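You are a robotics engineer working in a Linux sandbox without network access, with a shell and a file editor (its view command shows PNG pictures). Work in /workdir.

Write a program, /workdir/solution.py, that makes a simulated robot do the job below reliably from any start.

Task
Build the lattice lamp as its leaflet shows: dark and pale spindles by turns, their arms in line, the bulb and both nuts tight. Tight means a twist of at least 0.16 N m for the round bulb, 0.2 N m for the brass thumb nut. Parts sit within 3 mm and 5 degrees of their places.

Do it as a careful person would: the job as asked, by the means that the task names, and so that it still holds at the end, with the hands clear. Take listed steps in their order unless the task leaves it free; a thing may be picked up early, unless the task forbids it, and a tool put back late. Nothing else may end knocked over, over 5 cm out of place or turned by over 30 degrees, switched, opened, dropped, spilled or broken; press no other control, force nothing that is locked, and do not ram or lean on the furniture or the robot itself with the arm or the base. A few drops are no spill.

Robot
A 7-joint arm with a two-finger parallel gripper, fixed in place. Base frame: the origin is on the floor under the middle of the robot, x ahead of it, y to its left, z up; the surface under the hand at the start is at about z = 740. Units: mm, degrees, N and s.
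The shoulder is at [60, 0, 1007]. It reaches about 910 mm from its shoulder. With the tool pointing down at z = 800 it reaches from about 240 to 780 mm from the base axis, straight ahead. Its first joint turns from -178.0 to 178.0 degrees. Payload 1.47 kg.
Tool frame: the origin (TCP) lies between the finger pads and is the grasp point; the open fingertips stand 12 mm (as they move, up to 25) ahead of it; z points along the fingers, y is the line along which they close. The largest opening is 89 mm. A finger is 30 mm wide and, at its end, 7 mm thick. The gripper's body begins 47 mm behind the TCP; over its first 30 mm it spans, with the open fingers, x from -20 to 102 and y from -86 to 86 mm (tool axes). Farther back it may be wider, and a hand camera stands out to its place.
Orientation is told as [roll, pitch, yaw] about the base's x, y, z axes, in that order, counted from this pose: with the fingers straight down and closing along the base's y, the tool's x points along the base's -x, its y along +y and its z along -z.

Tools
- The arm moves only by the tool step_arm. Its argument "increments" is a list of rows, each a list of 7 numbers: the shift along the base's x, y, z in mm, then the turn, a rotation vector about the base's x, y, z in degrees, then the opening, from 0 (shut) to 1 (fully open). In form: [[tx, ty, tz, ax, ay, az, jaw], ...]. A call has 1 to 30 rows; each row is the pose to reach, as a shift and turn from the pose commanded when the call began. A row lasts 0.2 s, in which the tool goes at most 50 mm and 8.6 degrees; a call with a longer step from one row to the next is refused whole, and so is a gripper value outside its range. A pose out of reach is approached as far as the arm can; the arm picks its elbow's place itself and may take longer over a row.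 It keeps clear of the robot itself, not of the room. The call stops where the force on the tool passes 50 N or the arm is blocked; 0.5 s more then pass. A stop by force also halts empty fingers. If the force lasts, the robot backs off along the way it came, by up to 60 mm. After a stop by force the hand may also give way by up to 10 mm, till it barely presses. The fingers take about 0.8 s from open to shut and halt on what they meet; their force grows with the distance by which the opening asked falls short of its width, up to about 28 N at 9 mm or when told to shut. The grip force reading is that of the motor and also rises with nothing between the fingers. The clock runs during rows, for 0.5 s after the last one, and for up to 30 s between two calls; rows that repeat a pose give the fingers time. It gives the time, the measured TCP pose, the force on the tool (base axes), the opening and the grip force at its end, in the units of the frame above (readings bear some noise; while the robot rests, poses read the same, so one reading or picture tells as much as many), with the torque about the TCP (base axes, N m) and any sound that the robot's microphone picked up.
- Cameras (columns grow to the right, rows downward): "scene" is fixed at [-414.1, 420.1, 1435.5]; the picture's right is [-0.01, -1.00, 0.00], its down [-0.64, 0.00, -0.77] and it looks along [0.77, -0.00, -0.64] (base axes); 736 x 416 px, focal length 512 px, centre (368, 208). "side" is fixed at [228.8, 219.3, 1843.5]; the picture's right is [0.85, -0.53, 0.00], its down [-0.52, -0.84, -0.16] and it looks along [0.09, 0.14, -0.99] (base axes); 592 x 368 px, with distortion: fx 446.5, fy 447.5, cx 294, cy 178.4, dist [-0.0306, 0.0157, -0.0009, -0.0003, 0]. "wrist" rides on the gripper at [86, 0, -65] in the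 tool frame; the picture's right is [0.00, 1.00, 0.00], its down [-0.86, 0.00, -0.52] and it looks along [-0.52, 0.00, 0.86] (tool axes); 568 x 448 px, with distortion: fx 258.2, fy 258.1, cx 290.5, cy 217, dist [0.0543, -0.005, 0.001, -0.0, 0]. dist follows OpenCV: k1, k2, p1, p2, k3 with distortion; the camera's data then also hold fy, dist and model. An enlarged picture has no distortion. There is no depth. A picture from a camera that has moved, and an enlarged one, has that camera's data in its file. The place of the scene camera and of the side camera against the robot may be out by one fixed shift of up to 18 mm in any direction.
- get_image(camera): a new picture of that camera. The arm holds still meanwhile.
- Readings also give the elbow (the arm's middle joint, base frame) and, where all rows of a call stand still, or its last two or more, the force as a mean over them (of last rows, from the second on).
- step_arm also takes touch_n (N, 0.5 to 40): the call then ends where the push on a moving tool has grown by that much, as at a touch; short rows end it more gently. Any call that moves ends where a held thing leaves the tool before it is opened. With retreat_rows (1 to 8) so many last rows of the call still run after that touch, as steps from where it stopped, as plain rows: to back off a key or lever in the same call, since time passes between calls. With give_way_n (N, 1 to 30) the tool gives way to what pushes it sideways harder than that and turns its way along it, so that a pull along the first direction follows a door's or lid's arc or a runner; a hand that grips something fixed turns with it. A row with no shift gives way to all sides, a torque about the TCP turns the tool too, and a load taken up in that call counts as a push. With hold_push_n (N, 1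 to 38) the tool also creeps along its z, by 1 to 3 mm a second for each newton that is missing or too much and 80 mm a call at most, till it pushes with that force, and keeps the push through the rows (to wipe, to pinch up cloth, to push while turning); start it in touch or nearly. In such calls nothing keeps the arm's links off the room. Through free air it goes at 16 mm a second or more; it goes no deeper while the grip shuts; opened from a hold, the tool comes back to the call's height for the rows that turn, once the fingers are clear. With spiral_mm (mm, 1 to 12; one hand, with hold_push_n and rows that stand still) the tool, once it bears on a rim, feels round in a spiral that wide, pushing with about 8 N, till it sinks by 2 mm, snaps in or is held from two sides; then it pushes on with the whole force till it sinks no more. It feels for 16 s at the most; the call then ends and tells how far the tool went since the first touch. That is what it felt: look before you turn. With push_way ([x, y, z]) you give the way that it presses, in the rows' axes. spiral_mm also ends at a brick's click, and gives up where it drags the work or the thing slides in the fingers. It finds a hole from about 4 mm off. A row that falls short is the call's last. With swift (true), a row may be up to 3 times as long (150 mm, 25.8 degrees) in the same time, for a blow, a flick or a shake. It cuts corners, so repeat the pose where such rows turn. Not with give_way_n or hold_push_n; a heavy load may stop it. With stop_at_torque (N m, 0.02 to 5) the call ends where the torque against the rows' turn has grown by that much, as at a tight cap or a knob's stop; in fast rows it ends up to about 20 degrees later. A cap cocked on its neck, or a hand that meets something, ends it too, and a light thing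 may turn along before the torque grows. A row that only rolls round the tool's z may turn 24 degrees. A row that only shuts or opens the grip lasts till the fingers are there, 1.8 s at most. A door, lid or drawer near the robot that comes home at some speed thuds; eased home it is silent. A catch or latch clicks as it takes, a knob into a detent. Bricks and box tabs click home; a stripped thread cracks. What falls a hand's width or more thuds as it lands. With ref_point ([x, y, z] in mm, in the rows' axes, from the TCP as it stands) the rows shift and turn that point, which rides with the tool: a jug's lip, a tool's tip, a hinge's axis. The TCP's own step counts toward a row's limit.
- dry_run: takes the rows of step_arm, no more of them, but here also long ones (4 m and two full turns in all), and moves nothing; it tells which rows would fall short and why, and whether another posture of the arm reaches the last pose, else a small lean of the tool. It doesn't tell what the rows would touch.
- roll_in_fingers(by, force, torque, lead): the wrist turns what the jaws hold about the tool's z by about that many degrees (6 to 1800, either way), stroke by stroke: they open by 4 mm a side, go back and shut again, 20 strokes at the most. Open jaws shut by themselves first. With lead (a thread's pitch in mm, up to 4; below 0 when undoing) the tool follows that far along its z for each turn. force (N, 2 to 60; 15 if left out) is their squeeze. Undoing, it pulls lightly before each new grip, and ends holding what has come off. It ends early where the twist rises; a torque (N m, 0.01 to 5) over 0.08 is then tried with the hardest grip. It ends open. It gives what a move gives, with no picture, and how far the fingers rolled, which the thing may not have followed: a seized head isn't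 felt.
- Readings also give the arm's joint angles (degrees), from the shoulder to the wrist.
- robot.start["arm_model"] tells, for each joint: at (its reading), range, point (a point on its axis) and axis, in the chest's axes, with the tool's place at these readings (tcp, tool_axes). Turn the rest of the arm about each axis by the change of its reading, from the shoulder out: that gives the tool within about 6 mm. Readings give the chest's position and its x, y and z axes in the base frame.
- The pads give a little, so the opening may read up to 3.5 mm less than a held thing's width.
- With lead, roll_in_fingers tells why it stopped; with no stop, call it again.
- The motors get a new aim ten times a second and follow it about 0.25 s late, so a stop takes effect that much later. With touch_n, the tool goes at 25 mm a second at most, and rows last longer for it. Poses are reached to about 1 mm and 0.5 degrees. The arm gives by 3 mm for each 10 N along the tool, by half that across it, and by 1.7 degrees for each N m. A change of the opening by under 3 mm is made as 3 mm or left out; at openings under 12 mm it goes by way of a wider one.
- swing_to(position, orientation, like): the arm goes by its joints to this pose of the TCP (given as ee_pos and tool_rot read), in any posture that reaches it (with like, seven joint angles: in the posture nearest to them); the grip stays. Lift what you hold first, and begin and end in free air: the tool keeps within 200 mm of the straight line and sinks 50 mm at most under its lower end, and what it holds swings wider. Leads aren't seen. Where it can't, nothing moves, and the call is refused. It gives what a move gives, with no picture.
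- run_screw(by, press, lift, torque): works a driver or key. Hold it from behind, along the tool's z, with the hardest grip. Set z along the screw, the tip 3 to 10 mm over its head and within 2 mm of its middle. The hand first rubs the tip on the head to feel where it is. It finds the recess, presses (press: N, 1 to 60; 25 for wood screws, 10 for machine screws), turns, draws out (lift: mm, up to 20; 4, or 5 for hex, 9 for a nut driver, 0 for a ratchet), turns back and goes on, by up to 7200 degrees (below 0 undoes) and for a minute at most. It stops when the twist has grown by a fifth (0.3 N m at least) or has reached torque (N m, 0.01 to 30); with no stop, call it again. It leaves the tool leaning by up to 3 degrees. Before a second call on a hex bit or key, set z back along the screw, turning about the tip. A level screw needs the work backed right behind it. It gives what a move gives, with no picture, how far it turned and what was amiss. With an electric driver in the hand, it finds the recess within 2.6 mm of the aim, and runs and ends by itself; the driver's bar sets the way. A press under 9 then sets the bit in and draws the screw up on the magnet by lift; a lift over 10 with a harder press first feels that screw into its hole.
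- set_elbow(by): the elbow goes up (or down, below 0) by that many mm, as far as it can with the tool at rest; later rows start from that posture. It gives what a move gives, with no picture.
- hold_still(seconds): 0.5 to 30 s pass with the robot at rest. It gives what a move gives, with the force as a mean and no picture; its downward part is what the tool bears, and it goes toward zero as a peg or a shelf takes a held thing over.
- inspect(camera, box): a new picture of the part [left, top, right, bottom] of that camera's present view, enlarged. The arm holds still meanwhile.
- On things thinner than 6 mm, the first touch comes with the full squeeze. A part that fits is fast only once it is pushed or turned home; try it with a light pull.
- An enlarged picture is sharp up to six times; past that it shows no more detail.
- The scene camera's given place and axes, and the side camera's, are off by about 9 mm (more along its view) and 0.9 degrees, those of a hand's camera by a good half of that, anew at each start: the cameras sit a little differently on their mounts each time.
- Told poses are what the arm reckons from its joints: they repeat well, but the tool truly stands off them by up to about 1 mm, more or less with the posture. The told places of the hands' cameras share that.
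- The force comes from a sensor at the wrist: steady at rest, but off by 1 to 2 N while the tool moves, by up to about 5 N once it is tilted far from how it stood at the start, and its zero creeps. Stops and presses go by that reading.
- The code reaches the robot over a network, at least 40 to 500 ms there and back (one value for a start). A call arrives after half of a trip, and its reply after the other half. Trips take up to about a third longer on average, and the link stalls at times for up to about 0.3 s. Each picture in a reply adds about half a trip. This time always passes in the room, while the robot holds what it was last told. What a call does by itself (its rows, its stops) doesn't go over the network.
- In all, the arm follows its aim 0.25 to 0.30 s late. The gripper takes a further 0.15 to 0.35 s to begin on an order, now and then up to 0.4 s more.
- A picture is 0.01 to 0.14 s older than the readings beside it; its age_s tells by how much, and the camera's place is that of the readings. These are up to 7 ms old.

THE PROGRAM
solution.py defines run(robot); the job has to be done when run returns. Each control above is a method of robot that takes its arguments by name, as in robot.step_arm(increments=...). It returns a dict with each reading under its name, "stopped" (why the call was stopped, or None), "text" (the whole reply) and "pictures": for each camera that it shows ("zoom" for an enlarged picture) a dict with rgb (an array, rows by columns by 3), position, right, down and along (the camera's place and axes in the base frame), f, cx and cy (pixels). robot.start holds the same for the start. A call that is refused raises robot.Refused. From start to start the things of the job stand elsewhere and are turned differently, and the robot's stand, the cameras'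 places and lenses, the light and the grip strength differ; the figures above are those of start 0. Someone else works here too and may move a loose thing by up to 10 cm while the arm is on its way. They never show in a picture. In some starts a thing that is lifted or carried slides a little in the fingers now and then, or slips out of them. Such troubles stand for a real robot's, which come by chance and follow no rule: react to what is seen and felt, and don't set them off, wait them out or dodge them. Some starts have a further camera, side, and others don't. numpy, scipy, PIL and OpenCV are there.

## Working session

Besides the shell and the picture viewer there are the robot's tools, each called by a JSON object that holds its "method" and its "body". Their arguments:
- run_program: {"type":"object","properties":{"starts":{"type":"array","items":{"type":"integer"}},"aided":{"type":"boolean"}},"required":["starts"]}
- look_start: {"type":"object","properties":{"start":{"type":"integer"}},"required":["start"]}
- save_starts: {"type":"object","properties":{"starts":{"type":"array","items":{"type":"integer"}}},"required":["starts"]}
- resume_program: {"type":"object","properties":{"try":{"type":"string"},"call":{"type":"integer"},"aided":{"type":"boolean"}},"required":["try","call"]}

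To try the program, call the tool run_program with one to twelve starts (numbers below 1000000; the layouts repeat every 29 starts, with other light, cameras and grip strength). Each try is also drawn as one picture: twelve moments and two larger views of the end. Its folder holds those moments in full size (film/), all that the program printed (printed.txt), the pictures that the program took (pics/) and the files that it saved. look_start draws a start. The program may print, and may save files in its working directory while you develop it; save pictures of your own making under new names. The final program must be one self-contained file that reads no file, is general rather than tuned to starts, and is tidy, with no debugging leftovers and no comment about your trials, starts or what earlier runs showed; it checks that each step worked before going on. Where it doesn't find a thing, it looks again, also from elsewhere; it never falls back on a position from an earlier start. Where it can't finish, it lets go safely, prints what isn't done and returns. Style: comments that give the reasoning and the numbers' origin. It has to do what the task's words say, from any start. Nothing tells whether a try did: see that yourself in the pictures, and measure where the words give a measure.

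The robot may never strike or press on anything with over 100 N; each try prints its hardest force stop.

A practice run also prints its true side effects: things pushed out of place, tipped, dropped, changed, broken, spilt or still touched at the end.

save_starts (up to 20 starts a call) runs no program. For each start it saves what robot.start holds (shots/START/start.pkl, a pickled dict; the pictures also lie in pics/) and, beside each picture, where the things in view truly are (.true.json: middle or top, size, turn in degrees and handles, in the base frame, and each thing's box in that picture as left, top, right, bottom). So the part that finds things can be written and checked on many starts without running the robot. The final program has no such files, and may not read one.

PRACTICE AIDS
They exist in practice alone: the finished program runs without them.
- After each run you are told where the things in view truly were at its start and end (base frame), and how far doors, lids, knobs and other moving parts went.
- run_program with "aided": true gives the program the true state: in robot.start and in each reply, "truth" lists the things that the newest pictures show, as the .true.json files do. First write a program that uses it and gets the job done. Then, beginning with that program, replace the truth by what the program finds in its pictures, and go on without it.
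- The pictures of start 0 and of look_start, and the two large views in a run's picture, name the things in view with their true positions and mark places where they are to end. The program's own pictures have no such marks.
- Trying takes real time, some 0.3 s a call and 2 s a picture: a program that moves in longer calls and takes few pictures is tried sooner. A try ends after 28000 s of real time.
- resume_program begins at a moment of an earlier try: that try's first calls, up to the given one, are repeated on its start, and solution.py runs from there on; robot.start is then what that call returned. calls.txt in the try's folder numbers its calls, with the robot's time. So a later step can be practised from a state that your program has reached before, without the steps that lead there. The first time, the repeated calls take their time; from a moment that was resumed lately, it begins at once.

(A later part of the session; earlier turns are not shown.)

```bash
cd /workdir && cat src/10_shapes.py src/20_models.py
```

```text
import collections
import functools
import itertools

import numpy as np
import cv2
from scipy import ndimage
from scipy.spatial import ConvexHull
from scipy.spatial.transform import Rotation

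# ---------------------------------------------------------------------------
# Geometry.  Lengths are mm, angles degrees, forces N.  A pose is a 4x4 matrix.
# ---------------------------------------------------------------------------
UP = np.array([0., 0., 1.])


def unit(v):
    v = np.asarray(v, float)
    return v / np.maximum(np.linalg.norm(v, axis=-1, keepdims=True), 1e-9)


def wrap(angle):
    return (angle + 180.) % 360. - 180.


def bearing(v):
    return np.degrees(np.arctan2(v[1], v[0]))


def angle_between(a, b):
    return np.degrees(np.arccos(np.clip(np.dot(unit(a), unit(b)), -1., 1.)))


def shift(x=0., y=0., z=0.):
    T = np.eye(4)
    T[:3, 3] = x, y, z
    return T


def turn(axis, angle):
    """Pose turned about the 'x', 'y' or 'z' axis."""
    i, j = {'x': (1, 2), 'y': (2, 0), 'z': (0, 1)}[axis]
    T = np.eye(4)
    T[i, i] = T[j, j] = np.cos(np.radians(angle))
    T[j, i] = np.sin(np.radians(angle))
    T[i, j] = -T[j, i]
    return T


def twist(v):
    """Pose from a shift and a rotation vector in radians."""
    T = shift(*v[:3])
    T[:3, :3] = cv2.Rodrigues(np.array(v[3:], float))[0]
    return T


def untwist(T):
    return np.r_[T[:3, 3], Rotation.from_matrix(T[:3, :3]).as_rotvec()]


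def inverse(T):
    out = np.eye(4)
    out[:3, :3] = T[:3, :3].T
    out[:3, 3] = -T[:3, :3].T @ T[:3, 3]
    return out


def apply(T, points):
    return np.asarray(points, float) @ T[:3, :3].T + T[:3, 3]


def spaced(lo, hi, step):
    """Middles of equal pieces of lo..hi, none longer than step."""
    n = max(1, int(np.ceil((hi - lo) / step)))
    return lo + (np.arange(n) + .5) * (hi - lo) / n


def circle(radius, z, step):
    a = spaced(0., 2 * np.pi, min(step / radius, .6))
    c, s = np.cos(a), np.sin(a)
    return np.c_[radius * c, radius * s, np.full_like(a, z)], np.c_[-s, c, 0 * a]


def thinned(P, step):
    """One of the points from each cube of this size."""
    return P[np.unique(np.round(P / step), axis=0, return_index=True)[1]]


class Box:
    """A block; the spans are given in the frame 'at'."""

    def __init__(self, x, y, z, at=np.eye(4), colour=None):
        spans = np.array([x, y, z], float)
        self.half = (spans[:, 1] - spans[:, 0]) / 2
        self.at = at @ shift(*spans.mean(axis=1))
        self.colour = colour

    def distance(self, P):
        q = np.abs(P) - self.half
        return np.linalg.norm(np.maximum(q, 0.), axis=-1) + np.minimum(q.max(axis=-1), 0.)

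    def edges(self, eye, step):
        """Points and directions of the edges that border a face turned to the eye."""
        points, ways = [np.zeros((0, 3))], [np.zeros((0, 3))]
        for k in range(3):
            i, j = (k + 1) % 3, (k + 2) % 3
            along = spaced(-self.half[k], self.half[k], step)
            for si, sj in ((1, 1), (1, -1), (-1, 1), (-1, -1)):
                if si * eye[i] > self.half[i] or sj * eye[j] > self.half[j]:
                    P = np.zeros((len(along), 3))
                    P[:, k], P[:, i], P[:, j] = along, si * self.half[i], sj * self.half[j]
                    points.append(P)
                    ways.append(np.tile(np.eye(3)[k], (len(P), 1)))
        return np.vstack(points), np.vstack(ways)

    def skin(self, step):
        ticks = [np.linspace(-h, h, int(np.ceil(2 * h / step)) + 1) for h in self.half]
        P = np.stack(np.meshgrid(*ticks), -1).reshape(-1, 3)
        return P[self.distance(P) > -1e-6]


class Lathe:
    """A turned shape about z; the profile lists (radius, z) with z rising."""

    def __init__(self, profile, at=np.eye(4), colour=None):
        r, z = np.array(profile, float).T
        middle = (z[0] + z[-1]) / 2
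        self.r, self.z = np.r_[0., r, 0.], np.r_[z[0], z, z[-1]] - middle
        self.half = np.array([r.max(), r.max(), self.z[-1]])
        self.at = at @ shift(z=middle)
        self.colour = colour
        self.normal = unit(np.c_[np.diff(self.z), -np.diff(self.r)])

    def distance(self, P):
        radial = np.hypot(P[..., 0], P[..., 1]) - np.interp(P[..., 2], self.z[1:-1], self.r[1:-1])
        return np.maximum(radial, np.abs(P[..., 2]) - self.half[2])

    def edges(self, eye, step):
        """Creases, and the outline where the surface turns away from the eye."""
        points, ways = [np.zeros((0, 3))], [np.zeros((0, 3))]
        for i in range(1, len(self.r) - 1):
            P, way = circle(self.r[i], self.z[i], step)
            outward = (P[:, :2] * (eye[:2] - P[:, :2])).sum(axis=1) / self.r[i]
            before, after = (n[0] * outward + n[1] * (eye[2] - self.z[i]) > 0 for n in self.normal[i - 1:i + 1])
            crease = self.normal[i - 1] @ self.normal[i] < .75      # bends by over 41 degrees
            keep = (before | after) if crease else (before != after)
            points.append(P[keep])
            ways.append(way[keep])
            nr, nz = self.normal[i]
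            cos = (self.r[i] + nz / max(nr, 1e-6) * (self.z[i] - eye[2])) / max(np.hypot(*eye[:2]), 1e-6)
            if nr > 1e-6 and abs(cos) < 1:
                for a in np.arctan2(eye[1], eye[0]) + np.arccos(cos) * np.array([1, -1]):
                    A, B = (np.array([self.r[k] * np.cos(a), self.r[k] * np.sin(a), self.z[k]]) for k in (i, i + 1))
                    part = spaced(0., 1., step / np.linalg.norm(B - A))
                    points.append(A + part[:, None] * (B - A))
                    ways.append(np.tile(unit(B - A), (len(part), 1)))
        return np.vstack(points), np.vstack(ways)

    def skin(self, step):
        rings = []
        for i in range(len(self.r) - 1):
            length = np.hypot(self.r[i + 1] - self.r[i], self.z[i + 1] - self.z[i])
            for t in np.linspace(0, 1, int(np.ceil(length / step)) + 1)[1:]:
                radius = max(.1, self.r[i] + t * (self.r[i + 1] - self.r[i]))
                rings.append(circle(radius, self.z[i] + t * (self.z[i + 1] - self.z[i]), step)[0])
        return np.vstack(rings)


class Rim:
    """The mouth of a hole that opens toward z: an edge to see, no solid."""

    def __init__(self, radius, at):
        self.radius, self.at = radius, at

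    def edges(self, eye, step):
        P, way = circle(self.radius, 0., step / 2)
        return (P, way) if eye[2] > .2 * np.linalg.norm(eye) else (P[:0], way[:0])


class Lines:
    """Straight edges that are always in sight, each given by its two ends."""

    def __init__(self, ends):
        self.ends = np.array(ends, float)
        self.centre, self.radius = self.ends.mean(axis=(0, 1)), 50.

    def edges(self, eye, step):
        parts = [spaced(0., 1., step / np.linalg.norm(b - a))[:, None] for a, b in self.ends]
        return (np.vstack([a + t * (b - a) for (a, b), t in zip(self.ends, parts)]),
                np.vstack([0 * t + unit(b - a) for (a, b), t in zip(self.ends, parts)]))


class Shape:
    """Solids and rims in one frame."""

    def __init__(self, *pieces):
        self.pieces = pieces
        self.solids = [p for p in pieces if not isinstance(p, Rim)]
        self.skin = np.vstack([apply(s.at, s.skin(5.)) for s in self.solids])
        self.centre = (self.skin.min(axis=0) + self.skin.max(axis=0)) / 2
        self.radius = np.linalg.norm(self.skin - self.centre, axis=1).max()

    def distance(self, P):
        return np.min([s.distance(apply(inverse(s.at), P)) for s in self.solids], axis=0)

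    def hides(self, eye, P):
        """Which of the points are hidden from the eye, both given in the shape's frame."""
        hidden = np.zeros(len(P), bool)
        for solid in self.solids:
            back = inverse(solid.at)
            start = apply(back, P)
            ray = unit(apply(back, eye) - start)
            ray[np.abs(ray) < 1e-9] = 1e-9
            ends = np.stack([(-solid.half - start) / ray, (solid.half - start) / ray])
            near = np.maximum(ends.min(axis=0).max(axis=1), 0.)
            far = ends.max(axis=0).min(axis=1)
            hit = np.flatnonzero(~hidden & (far > near + .3))
            if len(hit):
                t = near[hit, None] + (far - near)[hit, None] * spaced(0., 1., 1 / 3 if isinstance(solid, Box) else 1 / 24)
                depth = solid.distance(start[hit, None] + t[..., None] * ray[hit, None])
                hidden[hit] = depth.min(axis=1) < -.25
        return hidden

    def edges(self, eye, step):
        found = [(p.at, p.edges(apply(inverse(p.at), eye), step)) for p in self.pieces]
        P = np.vstack([apply(at, e[0]) for at, e in found])
        way = np.vstack([e[1] @ at[:3, :3].T for at, e in found])
        seen = ~self.hides(eye, P)
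        return P[seen], way[seen]


# ---------------------------------------------------------------------------
# The kit and the hand, as measured in enlarged pictures.  A thing's origin is the middle of
# its foot, with z up as it stands and x along its length.
# ---------------------------------------------------------------------------
TABLE = 740.
ROW, PITCH, ROD_X, ROD_TOP = -42.5, 36., 103., 210.     # the lattice, in the plinth's frame
BAR_TOP, POST_LENGTH, TENON = 42., 62., 9.
SLOT_Y, SLOT_FLOOR, SOCKET_Y, SOCKET_TOP = -14.5, 22., 40., 72.5
RACK_HOLES, PEGS = (-96, -48, 0, 48, 96), (-87, -29, 29, 87)


def mirrored(half, middle):
    return [(r, middle - z) for r, z in half[::-1]] + [(r, middle + z) for r, z in half]


def block(length, width, low, high, colour, x=0., y=0.):
    return Box((x - length / 2, x + length / 2), (y - width / 2, y + width / 2), (low, high), colour=colour)


def spindle(colour):
    half = [(5, 10.3), (4.5, 13.3), (6.9, 15.2), (8.1, 19), (6.9, 22.8), (4, 26.5), (8.45, 28), (8.45, 31),
            (4.9, 31), (4.9, 38.8), (3.75, 40)]
    arm = [(2.5, 9), (2.5, 11), (5.3, 14.2), (2.5, 17.5)]
    return Shape(Lathe(mirrored(half, 40), colour=colour), block(17.4, 17.4, 29.7, 50.3, colour),
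                 *[Lathe(arm, shift(z=40) @ turn('y', side), colour) for side in (90, -90)])


def rail(height, *more):
    return Shape(block(240, 28, 0, height, 'dark'), *[Rim(5.4, shift(x, 0, height)) for x in (ROD_X, -ROD_X)], *more)


SHAPES = {
    'plinth': Shape(
        block(269, 144.4, 0, 22, 'dark'), block(240, 28, 22, BAR_TOP, 'dark', y=ROW),
        *[block(198, 3.9, 22, 40.6, 'dark', y=SLOT_Y + side) for side in (5.05, -5.05)],
        *[Rim(5.5, shift(k * PITCH, ROW, BAR_TOP)) for k in range(-2, 3)],
        *[Lathe([(3.8, BAR_TOP), (3.8, ROD_TOP)], shift(x, ROW), 'brass') for x in (ROD_X, -ROD_X)],
        Lathe([(19.9, 22), (19.9, 24), (12.9, 30), (12.9, SOCKET_TOP)], shift(0, SOCKET_Y), 'brass'),
        Rim(8.6, shift(0, SOCKET_Y, SOCKET_TOP))),
    'dark spindle': spindle('dark'),
    'pale spindle': spindle('pale'),
    'post': Shape(
        Lathe(mirrored([(11.5, 1.5), (10.6, 4.5), (8.2, 8), (10.6, 11.5), (11.5, 16), (10.6, 20.5), (8.2, 24),
                        (11.9, 24.5), (11.9, 31)], 31), colour='dark'),
        Rim(4.8, shift(z=62)), Rim(4.8, turn('x', 180))),
    'nut': Shape(Lathe([(12.9, 0), (12.9, 14), (3, 25.5)], colour='brass')),
    'middle rail': rail(20, *[Rim(6, shift(k * PITCH, 0, 20)) for k in range(-2, 3)]),
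    'top rail': rail(16, *[block(length, 10.3, low, high, 'pale', x=24 * k) for k in range(-2, 3)
                           for length, low, high in ((22, 16, 22.6), (14, 22.6, 29), (5, 29, 35))]),
    'bulb': Shape(Lathe([(4.9, 0), (6.9, 2.5), (7, 15.5), (12, 30), (18, 40)]
                        + [(22.4 * np.cos(a), 55.6 + 22.4 * np.sin(a)) for a in np.radians([-25, -8, 8, 25, 45, 65, 80])],
                        colour='white')),
    'panel': Shape(block(178, 3, 0, 150, 'amber')),
    'stand': Shape(block(200, 58, 0, 12, 'beech'), *[block(200, 7, 12, 30, 'beech', y=y) for y in (5.4, -5.4)]),
    'holder': Shape(block(70, 60, 0, 21, 'beech'), Rim(7.4, shift(z=21))),
    'rack': Shape(block(250, 60, 0, 20, 'beech'), *[Rim(5.5, shift(x, 0, 20)) for x in RACK_HOLES]),
    'pegs': Shape(block(230, 59, 0, 12, 'beech'), *[Lathe([(3, 12), (3, 30)], shift(x), 'beech') for x in PEGS]),
    'leaflet': Shape(Box((-210, 210), (0, 3), (0, 297), turn('x', -28), 'white')),
}
KIT = {'leaflet': 1, 'top rail': 1, 'middle rail': 1, 'rack': 2, 'pegs': 1, 'holder': 1, 'panel': 1,
       'bulb': 1, 'nut': 2, 'post': 4, 'dark spindle': 5, 'pale spindle': 5}


def fingertip(opening):
    """How far the tips stand ahead of the TCP: they swing on 55 mm links."""
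    return np.sqrt(55. ** 2 - (opening / 2 - 9.) ** 2) - 30.


def finger_boxes(opening, grown=0.):
    """Blade, its backing, its hinge and the outer link of both fingers."""
    face, tip = opening / 2, fingertip(opening)
    sizes = [(16, 0, 7, 0, 41), (9, 7, 14, 9, 41), (15, 4, 19, 39, 72), (9, 19, 46, 53, 90)]
    return [Box((-x - grown, x + grown), sorted((side * (face + inner - grown / 2), side * (face + outer + grown))),
                (tip - back - grown, tip - front + grown))
            for x, inner, outer, front, back in sizes for side in (1, -1)]


def finger_outline(opening):
    """The straight stretches of the fingers' outline, as (x, out from the pad, back from the tip)."""
    ends = [((17.15, 6.65, 3), (17.15, 6.65, 11)), ((15.3, 2.5, .85), (15.3, 6.5, .85)),
            ((-13.95, 0, 5), (-13.95, 0, 35)), ((-11, 0, 1), (11, 0, 1)), ((7.5, 10.5, 10.35), (7.5, 13, 10.35))]
    return Lines([[(x, side * (opening / 2 + y), fingertip(opening) - z) for x, y, z in pair]
                  for pair in ends for side in (1, -1)])


HAND_BODY = [
    Box((-25, 31), (-52, 52), (-84, -47)), Box((-32, 35), (-51, 51), (-120, -84)),
    Box((-38, 38), (-54, 50), (-185, -120)), Box((-58, -30), (-18, 18), (-121, -81)),
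    Box((-14, 14), (-15, 15), (-33, -5), shift(86, 0, -65) @ turn('y', -31)),       # the camera
    Box((-75, -10), (-7, 7), (-30, -14), shift(86, 0, -65) @ turn('y', -31)),       # its stalk
]


@functools.lru_cache(None)
def finger_screen(opening):
    """What of the hand may hide things from its camera."""
    return Shape(*finger_boxes(opening, 1.2), HAND_BODY[0])
```

```bash
cd /workdir && cat src/30_vision.py
```

```text
# ---------------------------------------------------------------------------
# Seeing: shapes are fitted to the edges in the hand camera's pictures.
# ---------------------------------------------------------------------------
# Mean and spread of each material's log brightness, red over green and green over blue,
# counted from those of the table top.
TONES = {'table': ((-.1, 0, 0), (.35, .022, .028)), 'floor': ((-.3, .08, -.04), (.15, .025, .025)),
         'dark': ((-1., .12, -.05), (.5, .05, .055)), 'beech': ((-.35, .065, .065), (.35, .022, .028)),
         'pale': ((-.3, .145, .18), (.35, .03, .05)), 'amber': ((-.55, .22, .3), (.22, .045, .15)),
         'brass': ((-.7, .25, .82), (.55, .12, .2)), 'white': ((.1, -.045, -.115), (.35, .03, .035))}


class Thing:
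    """A thing on the table or in the hand."""

    def __init__(self, kind, pose, shape=None):
        self.kind, self.pose, self.shape = kind, pose, shape or SHAPES[kind]
        self.built = False      # it sits in its place on the lamp

    @property
    def centre(self):
        return apply(self.pose, self.shape.centre)

    @property
    def lean(self):
        return angle_between(self.pose[:3, 2], UP)


def sample(image, uv):
    """The image's values at pixel places of any array shape."""
    flat = np.clip(uv.reshape(-1, 2), -9, 9999).astype(np.float32)
    count = len(flat)
    flat = np.pad(flat, ((0, 1024 - count % 1024), (0, 0))).reshape(-1, 1024, 2)
    values = cv2.remap(image, flat, None, cv2.INTER_LINEAR)
    return values.reshape(-1, image.shape[2])[:count].reshape(uv.shape[:-1] + image.shape[2:])


class View:
    """A picture without distortion, its edges, and where the camera and the tool were."""

    def __init__(self, picture, tool, opening, camera):
        self.tool, self.opening, self.camera = tool, opening, camera
        self.f = picture['f']
        self.middle = np.array([picture['cx'], picture['cy']]) - .5     # told from the pixel's corner
        rgb = np.ascontiguousarray(picture['rgb'][..., :3])
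        self.size = np.array(rgb.shape[1::-1])
        self.low, self.high = np.zeros(2), self.size - 1.       # corners of the part that holds picture
        if picture.get('dist') is not None:
            lens, ideal = (np.array([[self.f, 0, self.middle[0]], [0, fy, self.middle[1]], [0, 0, 1]])
                           for fy in (picture.get('fy', self.f), self.f))
            maps = cv2.initUndistortRectifyMap(lens, np.array(picture['dist'], float), None, ideal,
                                               rgb.shape[1::-1], cv2.CV_32FC1)
            rgb = cv2.remap(rgb, *maps, cv2.INTER_CUBIC, borderMode=cv2.BORDER_REPLICATE)
            for k in (0, 1):
                filled = np.flatnonzero(((maps[k] >= 0) & (maps[k] <= self.high[k])).all(axis=k))
                self.low[k], self.high[k] = filled[0], filled[-1]
        self.rgb = rgb
        # Logarithms make steps in brightness and hue independent of the light.
        log = np.log(rgb.astype(np.float32) + 12.)
        r, g, b = log.transpose(2, 0, 1)
        self.tone = cv2.GaussianBlur(np.dstack([(r + g + b) / 3, r - g, g - b]), (0, 0), .8)
        gx, gy = (cv2.Sobel(self.tone, cv2.CV_32F, *d) / 8 for d in ((1, 0), (0, 1)))
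        # Squaring the gradient as a complex number keeps its line but not its sign.
        self.field = np.dstack([(gx * gx - gy * gy).sum(axis=2), (2 * gx * gy).sum(axis=2)])
        self.grain = max(.004, 2.2 * np.sqrt(np.median(np.linalg.norm(self.field, axis=2))))
        self._soft, self._colours = {}, None

    @property
    def pose(self):
        return self.tool @ self.camera.mount @ self.camera.error

    def project(self, X):
        """Pixels and depths of points."""
        local = apply(inverse(self.pose), X)
        depth = np.maximum(local[..., 2], 1.)
        return self.middle + self.f * local[..., :2] / depth[..., None], depth

    def ray(self, uv):
        return np.concatenate([(uv - self.middle) / self.f, np.ones(uv.shape[:-1] + (1,))], -1) @ self.pose[:3, :3].T

    def within(self, uv, margin=2):
        return ((uv >= self.low + margin) & (uv <= self.high - margin)).all(axis=-1)

    def clear(self, X, others):
        """Which points lie in the picture with neither the hand nor another thing before them."""
        eye = self.pose[:3, 3]
        seen = self.within(self.project(X)[0])
        if not seen.any():
            return seen
        middle = X[seen].mean(axis=0)
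        spread = np.linalg.norm(X[seen] - middle, axis=1).max()
        for shape, pose in [(finger_screen(round(self.opening)), self.tool)] + [(t.shape, t.pose) for t in others]:
            offset = apply(pose, shape.centre) - eye
            nearest = np.clip(offset @ unit(middle - eye), 0., np.linalg.norm(middle - eye)) * unit(middle - eye)
            if np.linalg.norm(offset - nearest) < shape.radius + spread and seen.any():
                back = inverse(pose)
                seen[seen] = ~shape.hides(apply(back, eye), apply(back, X[seen]))
        return seen

    def outline(self, shape, pose, others=(), gap=4.):
        """The shape's visible edge points, some pixels apart, and the edges' normals in the picture."""
        uv, depth = self.project(apply(pose, shape.centre))
        if depth < 20 or not self.within(uv, -1.2 * shape.radius * self.f / depth):
            return np.zeros((0, 3)), np.zeros((0, 2))
        P, way = shape.edges(apply(inverse(pose), self.pose[:3, 3]), max(gap * depth / self.f, shape.radius / 45))
        X, way = apply(pose, P), way @ pose[:3, :3].T
        seen = self.within(self.project(X)[0]) if isinstance(shape, Lines) else self.clear(X, others)
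        along = unit(self.project(X[seen] + .2 * way[seen])[0] - self.project(X[seen])[0])
        return X[seen], np.c_[-along[:, 1], along[:, 0]]

    def nearest_edges(self, X, normal, slack):
        """For each point: how far along its normal the likeliest edge lies (px), and its strength (0..1)."""
        uv, depth = self.project(X)
        sigma = np.clip(slack * self.f / depth, 1., 14.)
        reach = int(2.5 * sigma.max()) + 1
        steps = np.arange(-reach, reach + 1.)
        field = sample(self.field, uv[:, None] + steps[:, None] * normal[:, None])
        response = np.sqrt(np.maximum((field * doubled(normal)[:, None]).sum(axis=2), 0.))
        left, mid, right = response[:, :-2], response[:, 1:-1], response[:, 2:]
        offset = steps[1:-1] + .5 * (left - right) / np.minimum(left + right - 2 * mid, -1e-9)
        strength = mid ** 2 / (mid ** 2 + self.grain ** 2) * ((mid >= left) & (mid > right))
        liking = strength * mid ** .5 * np.exp(-.5 * (steps[1:-1] / sigma[:, None]) ** 2)
        best = np.arange(len(X)), liking.argmax(axis=1)
        return np.clip(offset[best], -reach, reach), strength[best], sigma

    def soft(self, blur):
        """The edge field, evened out in strength and spread by so many pixels."""
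        blur = max(.5, round(2 * blur) / 2)
        if blur not in self._soft:
            level = np.linalg.norm(self.field, axis=2, keepdims=True) + (1.5 * self.grain) ** 2
            self._soft[blur] = cv2.GaussianBlur(self.field / level, (0, 0), blur) * np.sqrt(1 + blur * blur / 1.5)
        return self._soft[blur]

    def colour(self, name):
        """For each pixel the chance that it shows this material."""
        if self._colours is None:
            tone = self.tone - self.camera.table_tone
            odds = {key: np.exp(-.5 * (((tone - np.float32(mean)) / np.float32(spread)) ** 2).sum(axis=2))
                    for key, (mean, spread) in TONES.items()}
            total = sum(odds.values()) + .005
            self._colours = {key: (value / total)[..., None] for key, value in odds.items()}
        return self._colours[name]

    def unhidden(self):
        """1 for the pixels that show the room, 0 for the fingers and the empty border."""
        mask = np.zeros(self.rgb.shape[:2], np.float32)
        mask[int(self.low[1]):int(self.high[1]), int(self.low[0]):int(self.high[0])] = 1
        for box in finger_boxes(self.opening, 3.):
            corners = self.project(apply(self.tool @ box.at, box.skin(999.)))[0]
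            cv2.fillConvexPoly(mask, cv2.convexHull(corners.astype(np.int32)), 0)
        return mask


def doubled(normal):
    return np.c_[normal[:, 0] ** 2 - normal[:, 1] ** 2, 2 * normal[:, 0] * normal[:, 1]]


def equations(view, thing, others, slack):
    """Linear equations that tie the thing's and the camera's small motions to the edges seen."""
    X, normal = view.outline(thing.shape, thing.pose, others)
    if len(X) < 6:
        return None
    offset, strength, sigma = view.nearest_edges(X, normal, slack)
    local = apply(inverse(view.pose), X)
    gain = view.f / local[:, 2:] * np.c_[normal, -(normal * local[:, :2]).sum(axis=1) / local[:, 2]]
    world = gain @ view.pose[:3, :3].T
    of_thing = np.c_[world, np.cross(X - thing.centre, world)]
    of_camera = -np.c_[gain, np.cross(local, gain)]
    # Neighbouring points share their errors, so a point counts as 2 px of noise.
    weight = strength / (1 + (offset / sigma) ** 2) ** 2 / np.maximum(sigma, 2.) ** 2
    return of_thing, of_camera, offset, weight


def moved(thing, step):
    """The thing's pose after a shift and a turn about its centre, in base axes."""
    return shift(*thing.centre) @ twist(step) @ shift(*-thing.centre) @ thing.pose


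def doubt(spreads, frame=np.eye(4)):
    """Inverse covariance from three spreads in mm and three in degrees along a frame's axes."""
    axes = np.kron(np.eye(2), frame[:3, :3])
    return axes @ np.diag(1 / np.r_[spreads[:3], np.radians(spreads[3:])] ** 2) @ axes.T


def fit(thing, views, others, stiffness, slacks=(3., 2., 1.2, .7, .4, .3)):
    """Move the thing onto its edges; stiffness tells how firmly it is held to where it was."""
    total = np.zeros(6)
    for slack in slacks:
        H, g = stiffness.copy(), -stiffness @ total
        for view in views:
            rows = equations(view, thing, others, slack)
            if rows:
                J, _, offset, weight = rows
                H += (J.T * weight) @ J
                g += (J.T * weight) @ offset
        step = np.linalg.solve(H, g)
        thing.pose = moved(thing, step)
        total += step


def match(thing, views, others):
    """The share of the thing's visible edges that the pictures bear out, and their number."""
    hits = count = 0
    for view in views:
        X, normal = view.outline(thing.shape, thing.pose, others)
        if len(X) >= 6:
            offset, strength, sigma = view.nearest_edges(X, normal, .5)
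            hits += (strength * np.exp(-.5 * (offset / sigma) ** 2)).sum()
            count += len(X)
    return hits / max(count, 1), count


def best_of(thing, poses, shifts, views, others, blur):
    """Give the thing that one of the poses, with one of the shifts, which lies best on the edges."""
    scores = np.zeros((len(poses), len(shifts)))
    for k, pose in enumerate(poses):
        count = 0
        for view in views:
            X, normal = view.outline(thing.shape, pose, others, gap=5.)
            if len(X) >= 6:
                uv, depth = view.project(X + shifts[:, None])
                field = sample(view.soft(min(blur * view.f / depth.mean(), 8.)), uv)
                scores[k] += (field * doubled(normal)).sum(axis=(1, 2))
                count += len(X)
        scores[k] /= count + 20
    k, j = np.unravel_index(scores.argmax(), scores.shape)
    thing.pose = shift(*shifts[j]) @ poses[k]


def grid(reach, step):
    """Level shifts within a square."""
    ticks = np.arange(-round(reach / step), round(reach / step) + 1) * step
    return np.array([[x, y, 0.] for x in ticks for y in ticks])


def finger_sightings(views):
    return [(Thing('fingers', view.tool, finger_outline(view.opening)), [view], (), doubt([.01] * 6)) for view in views]


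class Camera:
    """Where the hand camera is told to sit on the tool, and how it truly sits against that."""

    def __init__(self, picture, tool):
        told = shift(*picture['position'])
        told[:3, :3] = Rotation.from_matrix(np.array([picture['right'], picture['down'], picture['along']]).T).as_matrix()
        self.mount = inverse(tool) @ told
        self.f, self.middle = picture['f'], np.array([picture['cx'], picture['cy']])
        self.size = np.array(picture['rgb'].shape[1::-1])
        self.error = np.eye(4)
        self.table_tone = np.array([5.05, .03, .12], np.float32)    # the beige top in average light

    def balance(self, views):
        """Take the table's tone in this light: the commonest one near the usual."""
        tones = np.vstack([view.tone[::6, ::6].reshape(-1, 3) for view in views])
        for width in (1.6, 1.3, 1., .8, .7, .7):
            near = (np.abs(tones - self.table_tone) < width * np.array([.3, .04, .05])).all(axis=1)
            if near.any():
                self.table_tone = np.median(tones[near], axis=0)

    def calibrate(self, sightings, slacks):
        """Fit the error together with things' poses; a sighting is (thing, views, others, stiffness)."""
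        size = 6 + 6 * len(sightings)
        prior = np.zeros((size, size))
        prior[:6, :6] = doubt([5, 5, 5, .6, .6, .6])      # the mount's stated scatter
        for k, sighting in enumerate(sightings, 1):
            prior[6 * k:6 * k + 6, 6 * k:6 * k + 6] = sighting[3]
        total = np.r_[untwist(self.error), np.zeros(size - 6)]
        for slack in slacks:
            H, g = prior.copy(), -prior @ total
            for k, (thing, views, others, _) in enumerate(sightings, 1):
                index = np.r_[0:6, 6 * k:6 * k + 6]
                for view in views:
                    rows = equations(view, thing, others, slack)
                    if rows:
                        J, weight = np.c_[rows[1], rows[0]], rows[3]
                        H[np.ix_(index, index)] += (J.T * weight) @ J
                        g[index] += (J.T * weight) @ rows[2]
            step = np.linalg.solve(H, g)
            total += step
            self.error = self.error @ twist(step[:6])
            for k, sighting in enumerate(sightings, 1):
                sighting[0].pose = moved(sighting[0], step[6 * k:6 * k + 6])
```

```bash
cd /workdir && cat src/40_search.py src/45_grips.py
```

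```text
# ---------------------------------------------------------------------------
# Finding things: colours that agree across many pictures give guesses, edges decide.
# ---------------------------------------------------------------------------
class Mosaic:
    """The pictures' colours, projected onto level planes and averaged."""
    CELL = 3.

    def __init__(self, views, middle, reach):
        self.views = [(view, view.unhidden()) for view in views]
        self.corner = np.asarray(middle[:2]) - reach
        self.count = int(2 * reach / self.CELL)
        self.layers = {}

    def places(self, rows, columns):
        return self.corner + self.CELL * np.stack([columns, rows], -1)

    def cells_in(self, corners):
        cells = ((np.asarray(corners)[:, :2] - self.corner) / self.CELL).astype(np.int32)
        return cv2.fillConvexPoly(np.zeros((self.count,) * 2, np.uint8), cv2.convexHull(cells), 1) > 0

    def layer(self, colour, height):
        """The chance of the colour in each cell at this height over the table."""
        height = 6 * round(height / 6)
        if (colour, height) not in self.layers:
            total = np.zeros((self.count, self.count, 2), np.float32)
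            for view, mask in self.views:
                back = inverse(view.pose)
                plane = np.c_[self.CELL * back[:3, :2], apply(back, [*self.corner, TABLE + height])]
                lens = np.array([[view.f, 0, view.middle[0]], [0, view.f, view.middle[1]], [0, 0, 1]])
                # Slanting rays count less, and those near the horizon not at all.
                ys, xs = np.ogrid[:mask.shape[0], :mask.shape[1]]
                x, y = np.float32((xs - view.middle[0]) / view.f), np.float32((ys - view.middle[1]) / view.f)
                down = -view.pose[2, :3].astype(np.float32)
                weight = mask * np.maximum((down[0] * x + down[1] * y + down[2]) / np.sqrt(1 + x * x + y * y) - .35, 0)
                total += cv2.warpPerspective(np.dstack([view.colour(colour)[..., 0] * weight, weight]), lens @ plane,
                                             total.shape[:2], flags=cv2.INTER_LINEAR | cv2.WARP_INVERSE_MAP)
            self.layers[colour, height] = np.pad(total[..., 0] / (total[..., 1] + .05), 90)
        return self.layers[colour, height]

    def mean(self, colour, P):
        """For each cell, the colour's mean over points given from that cell of the table."""
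        total = np.zeros((self.count, self.count), np.float32)
        for x, y, z in P:
            row, column = 90 + round(y / self.CELL), 90 + round(x / self.CELL)
            total += self.layer(colour, z)[row:row + self.count, column:column + self.count]
        return total / len(P)

    def guesses(self, kind, attitudes, allowed):
        """The likeliest poses: the thing's colours are there, and its main colour is not beside it."""
        main = SHAPES[kind].solids[0].colour
        best, which = np.zeros(allowed.shape, np.float32), np.zeros(allowed.shape, int)
        for k, attitude in enumerate(attitudes):
            inside, beside = probes(SHAPES[kind], attitude)
            score = sum((1. if colour == main else .4) * self.mean(colour, P) for colour, P in inside.items())
            score -= .8 * self.mean(main, beside)
            which[score > best] = k
            best = np.maximum(best, score)
        best *= allowed
        apart = 2 * int(SHAPES[kind].radius / 12) + 5
        peaks = np.argwhere((best == ndimage.maximum_filter(best, apart)) & (best > min(.3, .6 * best.max())))
        peaks = sorted(map(tuple, peaks), key=lambda cell: -best[cell])
        return [(shift(*self.places(*cell), TABLE) @ attitudes[which[cell]], best[cell]) for cell in peaks]


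def probes(shape, pose):
    """Points well inside each material of a shape, and points level with the main one's beside it."""
    step = np.clip(shape.radius / 6, 6., 30.)
    inside = {}
    for solid in shape.solids:
        core = np.maximum(solid.half - 3., 0.) * ([0, 0, 1] if isinstance(solid, Lathe) else 1)
        P = np.stack(np.meshgrid(*[spaced(-h, h, step) for h in core]), -1).reshape(-1, 3)
        if isinstance(solid, Box) and solid.half[2] < 12:
            P[:, 2] = solid.half[2]
        inside.setdefault(solid.colour, []).append(apply(pose @ solid.at, P))
    main = shape.solids[0]
    start, ways = inside[main.colour][0], circle(1., 0., 1.)[0]
    walk = start[:, None, None] + ways[:, None] * np.arange(4., 36., 3.)[:, None]
    sides = ConvexHull(apply(pose @ main.at, main.skin(step))[:, :2]).equations
    out = (walk[..., :2] @ sides[:, :2].T + sides[:, 2]).max(axis=-1) > 4.5
    beside = np.take_along_axis(walk, out.argmax(axis=2)[..., None, None], 2)[out.any(axis=2)][:, 0]
    return {colour: thinned(np.vstack(P), step) for colour, P in inside.items()}, thinned(beside, 1.5 * step)


def resting(kind):
    """Ways in which a thing may rest; each is a list of poses about its centre's place on the table."""
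    def lying(lean, height, turns=360):
        return [shift(z=height) @ turn('z', yaw) @ turn('y', lean) @ shift(*-SHAPES[kind].centre) @ roll
                for yaw in range(0, turns, 15)]

    roll = turn('z', 90) if 'spindle' in kind else np.eye(4)        # a lying spindle has its arms level
    if 'spindle' in kind:
        return [[shift(z=5)], lying(90, 9, 180) + lying(72, 20) + lying(90, 29, 180)]
    if kind == 'post':
        return [[shift(z=5)], lying(90, 12, 180) + lying(74, 20) + lying(60, 26) + lying(90, 31, 180)]
    if kind == 'bulb':
        return [[shift(z=6)], lying(72, 18)]
    if kind == 'nut':
        return [[np.eye(4)]]
    return [[turn('z', yaw) @ shift(*-SHAPES[kind].centre[:2])
             for yaw in range(0, 360 if kind in ('plinth', 'leaflet') else 180, 4)]]


def nearest_views(views, thing, count=7):
    """The pictures that show most of the thing, and from nearest."""
    marks = apply(thing.pose, thing.shape.skin[::max(1, len(thing.shape.skin) // 20)])
    worth = [view.clear(marks, ()).mean() * view.f / np.linalg.norm(view.pose[:3, 3] - thing.centre) for view in views]
    return [views[k] for k in np.argsort(worth)[::-1][:count] if worth[k] > 0]


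def overlap(a, b):
    """Whether two things reach into each other, further than a tenon into its hole."""
    if np.linalg.norm(a.centre - b.centre) > a.shape.radius + b.shape.radius:
        return False
    return any((q.shape.distance(apply(inverse(q.pose) @ p.pose, p.shape.skin)) < 0).mean() > .2
               for p, q in ((a, b), (b, a)))


LEVEL = doubt([8, 8, .3, .1, .1, 6])        # for a thing that rests on something level
FREE = doubt([6, 6, 4, 12, 12, 12])


class Table:
    """What is known of the things on the table."""

    def __init__(self, camera):
        self.camera = camera
        self.things = []
        self.plinth = None
        self.outline = None

    def all(self, kind):
        return [thing for thing in self.things if thing.kind == kind]

    def others(self, *these):
        return [thing for thing in self.things if thing not in these]

    def find_plinth(self, views, middle):
        """The plinth is the largest dark thing; seen from several sides it also shows how the camera sits."""
        self.camera.balance(views)
        mosaic = Mosaic(views, middle, 700.)
        tried = []
        for pose, _ in mosaic.guesses('plinth', resting('plinth')[0], np.ones((mosaic.count,) * 2))[:3]:
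            for flip in (0, 180):
                self.camera.error, plinth = np.eye(4), Thing('plinth', pose @ turn('z', flip))
                near = nearest_views(views, plinth, 14)
                self.camera.calibrate([(plinth, near, (), doubt([20, 20, .5, .05, .05, 6]))],
                                      np.repeat([14, 10, 7, 5, 3, 2, 1], 3))
                tried.append((match(plinth, near, ())[0], self.camera.error, plinth))
            if max(trial[0] for trial in tried) > .6:
                break
        score, self.camera.error, plinth = max(tried, key=lambda trial: trial[0], default=(0, np.eye(4), None))
        self.plinth = plinth if score > .45 else None
        return score

    def calibrate(self, views, finger_views):
        """The fingers fix where the camera sits, things far apart on the table fix where it points."""
        sightings = [(thing, nearest_views(views, thing, 14), self.others(thing), doubt([20, 20, .5, .05, .05, 6]))
                     for thing in self.things if thing.kind in ('plinth', 'middle rail', 'top rail', 'rack')]
        self.camera.calibrate(sightings + finger_sightings(finger_views), (2, 2, 1.5, 1.5, 1, 1, .7, .5, .4, .3))

    def on_top(self, points):
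        """How far inside the table's edge the points are."""
        return np.array([cv2.pointPolygonTest(self.outline, (float(x), float(y)), True) for x, y in points[:, :2]])

    def seat(self, thing):
        """Put an upright thing down on what is under it, or into the hole there."""
        height = 12. if thing.kind == 'panel' else 0.       # the floor of its stand's groove
        for base in self.things:
            x, y, _ = apply(inverse(base.pose), thing.pose[:3, 3])
            half = base.shape.solids[0].half
            if base.kind in ('rack', 'pegs', 'holder', 'plinth') and abs(x) < half[0] and abs(y) < half[1]:
                height = 2 * half[2]
                if base.kind == 'rack' and 'spindle' in thing.kind:
                    height -= TENON
                if base.kind == 'holder' and thing.kind == 'bulb':
                    height = 6.
        thing.pose = shift(*thing.pose[:2, 3], TABLE + height) @ turn('z', bearing(thing.pose[:3, 0]))

    def settle(self, thing, views, reach, leans=()):
        """Fit a thing whose place is known to within the reach; tells how well its edges then agree."""
        others, views = self.others(thing), nearest_views(views, thing)
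        upright = thing.lean < 20
        turns = (0,) if upright else (-10, 0, 10)
        if upright and 'spindle' in thing.kind:
            turns = range(0, 180, 15)
        elif thing.shape.radius > 100 and reach > 10:
            turns = range(-12, 13, 3)
        if upright:
            self.seat(thing)
        poses = [moved(thing, np.radians([0, 0, 0, 0, 0, yaw])) for yaw in turns]
        poses += [shift(*thing.centre[:2], TABLE) @ pose for pose in leans
                  if abs(unit(pose[:2, 2]) @ unit(thing.pose[:2, 2])) > .95]
        best_of(thing, poses, grid(reach, max(1.5, reach / 7)), views, others, max(1.2, reach / 7))
        if upright:
            self.seat(thing)
        slacks = (6, 4) * (reach > 10) + (3, 2, 1.5, 1, .7, .5)
        fit(thing, views, others, LEVEL if upright and thing.kind != 'panel' else FREE, slacks)
        return match(thing, views, others)[0]

    def find_arms(self, spindle, views):
        """Turn a standing spindle so that most of its edges are borne out: its arms then add to them."""
        others, start = self.others(spindle), spindle.pose
        evidence = []
        for yaw in range(0, 180, 10):
            spindle.pose = start @ turn('z', yaw)
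            share, count = match(spindle, views, others)
            evidence.append((share - .25) * count)
        spindle.pose = start @ turn('z', 10 * np.argmax(evidence))
        fit(spindle, views, others, LEVEL, (1., .7, .5, .4, .3))

    def find_edge(self, mosaic):
        """The table is the rectangle round the larger patches of its colour."""
        top = ndimage.binary_opening(mosaic.layer('table', 0)[90:-90, 90:-90] > .7, iterations=4)
        labels = ndimage.label(top)[0]
        areas = np.bincount(labels[top])
        cells = np.argwhere(np.isin(labels, np.flatnonzero(areas > .1 * areas.max())))
        self.outline = cv2.boxPoints(cv2.minAreaRect(mosaic.places(*cells.T).astype(np.float32)))

    def recognise(self, views, wanted):
        """Look for so many things of each kind, beside those that are known already."""
        mosaic = Mosaic(views, self.plinth.centre, 720.)
        if self.outline is None:
            self.find_edge(mosaic)
        for kinds in (('leaflet', 'top rail', 'middle rail', 'rack', 'pegs'), ('panel', 'holder'),
                      ('bulb', 'nut', 'post', 'dark spindle', 'pale spindle')):
            trials = []
            for kind in (kind for kind in kinds if wanted.get(kind)):
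                allowed = ndimage.binary_dilation(mosaic.cells_in(self.outline), iterations=3)
                for leaflet in self.all('leaflet'):     # its drawings would pass for parts, its corners for the bulb
                    rim = 35 * (kind == 'bulb')
                    corners = [[x, y, 0] for x in (-210 - rim, 210 + rim) for y in (-rim, 400)]
                    allowed &= ~mosaic.cells_in(apply(leaflet.pose, corners))
                for attitudes in resting(kind):
                    guesses = ((Thing(kind, pose), colour) for pose, colour in mosaic.guesses(kind, attitudes, allowed))
                    free = (guess for guess in guesses if not any(overlap(guess[0], other) for other in self.things))
                    for thing, colour in itertools.islice(free, 2 * KIT[kind] + 2):
                        if True:
                            reach = {'leaflet': 36., 'panel': 28.}.get(kind, 6.)
                            edges = self.settle(thing, views, reach, attitudes if thing.lean > 20 else ())
                            thing.dbg = (round(float(edges),2), round(float(colour),2))
                            trials.append((edges * edges * colour, thing))
            self.rejected = getattr(self,'rejected',[])
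            for score, thing in sorted(trials, key=lambda trial: -trial[0]):
                rival=[other for other in self.things if overlap(thing, other)]
                if rival:
                    if rival[0].kind!=thing.kind and len(getattr(rival[0],'dbg',()))==2: rival[0].dbg+=(thing.kind[:2],thing.dbg[0])
                    continue
                if wanted[thing.kind] and score > .05:
                    self.things.append(thing)
                    wanted[thing.kind] -= 1
                    if thing.kind == 'panel' and not self.all('stand'):
                        self.things.append(Thing('stand', shift(*thing.pose[:2, 3], TABLE) @ turn('z', bearing(thing.pose[:3, 0])))); self.things[-1].dbg=(0,0)
                else: self.rejected.append(thing)


# ---------------------------------------------------------------------------
# Ways to hold the parts, and the room that the hand needs.
# ---------------------------------------------------------------------------
def hand_pose(place, heading, tilt=0.):
    """Tool pose with the camera's side toward the heading; a positive tilt lowers that side."""
    return shift(*place) @ turn('z', heading) @ turn('y', tilt) @ turn('x', 180.)


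class Grip:
    """The tool's pose in a part's frame.

    The point lies on the pads, 'depth' behind the tips and 'aside' toward the camera.  A final grip
    is one that the part may be built in with; the others only serve to stand it up within reach."""

    def __init__(self, point, width, depth, tilt, heading=0., aside=0., cost=0., final=True):
        self.tool = hand_pose(point, heading, tilt) @ shift(-aside, 0., depth - fingertip(width))
        self.width, self.tilt, self.final = width, tilt, final
        self.cost = cost + (tilt / 40.) ** 2 * .5 + abs(aside) / 16.


@functools.lru_cache(None)
def grips(kind):
    if 'spindle' in kind:
        # Flat on the block the pads fix the arms' line; on the top bead and collar they leave the heading free.
        found = [Grip((0, 0, 40), 17.4, 10, tilt) for tilt in range(-50, 51, 10)]
        found += [Grip((0, 0, 60), 16.6, 6, tilt, heading, np.clip(tilt / 3.5, -9, 9), .5, False)
                  for tilt in (-45, -30, -15, 15, 30, 45) for heading in range(30, 151, 15)]
        found += [Grip((0, 0, 64), 16.6, 4, tilt, 90, -np.sign(tilt) * aside, 1., False)
                  for tilt, aside in ((60, 8), (-60, 8), (75, 6), (-75, 6), (90, 0), (-90, 0))]
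    elif kind == 'post':
        found = [Grip((0, 0, 44), 23.6, 16, tilt) for tilt in range(-60, 61, 10)]
        found += [Grip((0, 0, 51), 23.6, 6, tilt, aside=-np.sign(tilt) * 8, cost=.5) for tilt in (-75, -60, -45, 45, 60, 75)]
    elif kind == 'bulb':
        found = [Grip((0, 0, 54), 45.6, 11, tilt, final=tilt == 0) for tilt in range(-48, 49, 12)]
    elif kind == 'nut':
        found = [Grip((0, 0, 7), 25.8, 4.5, 0)]
        found += [Grip((0, 0, 9), 25.8, 3, tilt, aside=np.sign(tilt) * 8, final=False) for tilt in (-30, 30)]
    elif kind == 'panel':
        found = [Grip((x, 0, 150 - below), 3., depth, tilt, cost=abs(x) / 60 + (depth < 8) * 1.)
                 for x in (-76, -60, -30, 0, 30, 60, 76) for below, depth in ((8, 8), (5, 5))
                 for tilt in range(-75, 76, 15)]
    else:
        found = [Grip((x, 0, 3 + 16 * np.sin(np.radians(abs(tilt)))), 28., 0, tilt, cost=abs(x) / 30)
                 for x in range(-60, 61, 15) for tilt in range(-30, 31, 15)]
    body = hand_points(0)[1]
    return [grip for grip in found if SHAPES[kind].distance(apply(grip.tool, body)).min() > 5.]


@functools.lru_cache(None)
def symmetries(kind):
    """The moves after which a part looks and fits as before."""
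    turns = [turn('z', angle) for angle in range(0, 360, 15 if kind in ('post', 'bulb', 'nut') else 180)]
    if kind == 'post' or 'spindle' in kind:
        middle = shift(*SHAPES[kind].centre)
        turns += [middle @ turn('y', 180.) @ inverse(middle) @ T for T in turns]
    return np.array(turns)


@functools.lru_cache(None)
def hand_points(opening):
    """Points on the fingers, and on the rest of the hand up to the wrist, in the tool's frame."""
    wrist = Lathe([(50, -295), (50, -185)])
    return tuple(thinned(np.vstack([apply(solid.at, solid.skin(step)) for solid in solids]), .8 * step)
                 for solids, step in ((finger_boxes(opening), 4.5), (HAND_BODY + [wrist], 8.)))


class Relief:
    """The height of whatever stands on the table, widened by a few margins.

    Nothing is taken to be hollow underneath, so a pose that is clear can be left straight up."""
    CELL = 1.25
    MARGINS = (2., 4., 8., 15.)

    def __init__(self, things):
        P = np.vstack([apply(thing.pose, thing.shape.skin) for thing in things])
        self.corner = P[:, :2].min(axis=0) - 30.
        cells = ((P[:, :2] - self.corner) / self.CELL).astype(int)
        heights = np.zeros(cells.max(axis=0) + 24, np.int16)
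        np.maximum.at(heights, tuple(cells.T), np.round(10 * (P[:, 2] - TABLE)).astype(np.int16))
        self.maps = [cv2.dilate(heights, cv2.getStructuringElement(cv2.MORPH_ELLIPSE, (2 * round(m / self.CELL) + 1,) * 2))
                     for m in self.MARGINS]

    def room(self, poses, points):
        """For each pose, the widest margin that the points keep; 0 where they touch."""
        poses = np.asarray(poses, np.float32)
        room = np.zeros(len(poses))
        for first in range(0, len(poses), 200):
            T = poses[first:first + 200]
            x, y, z = (T[:, :3, :3] @ points.T.astype(np.float32) + T[:, :3, 3:]).transpose(1, 0, 2)
            rows, columns = (np.clip((v - np.float32(c)) / self.CELL, 0, n - 1).astype(np.int32)
                             for v, c, n in zip((x, y), self.corner, self.maps[0].shape))
            cells = rows * self.maps[0].shape[1] + columns
            for margin, heights in zip(self.MARGINS, self.maps):
                over = (z - heights.ravel()[cells] / np.float32(10)).min(axis=1) - TABLE
                room[first:first + 200][over > margin / 2] = margin
        return room

    def crowding(self, poses, points):
        """A cost for each pose that grows as its margin shrinks."""
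        room = self.room(poses, points)
        return np.where(room > 0, 6. / np.maximum(room, 1.) - .4, np.inf)
```

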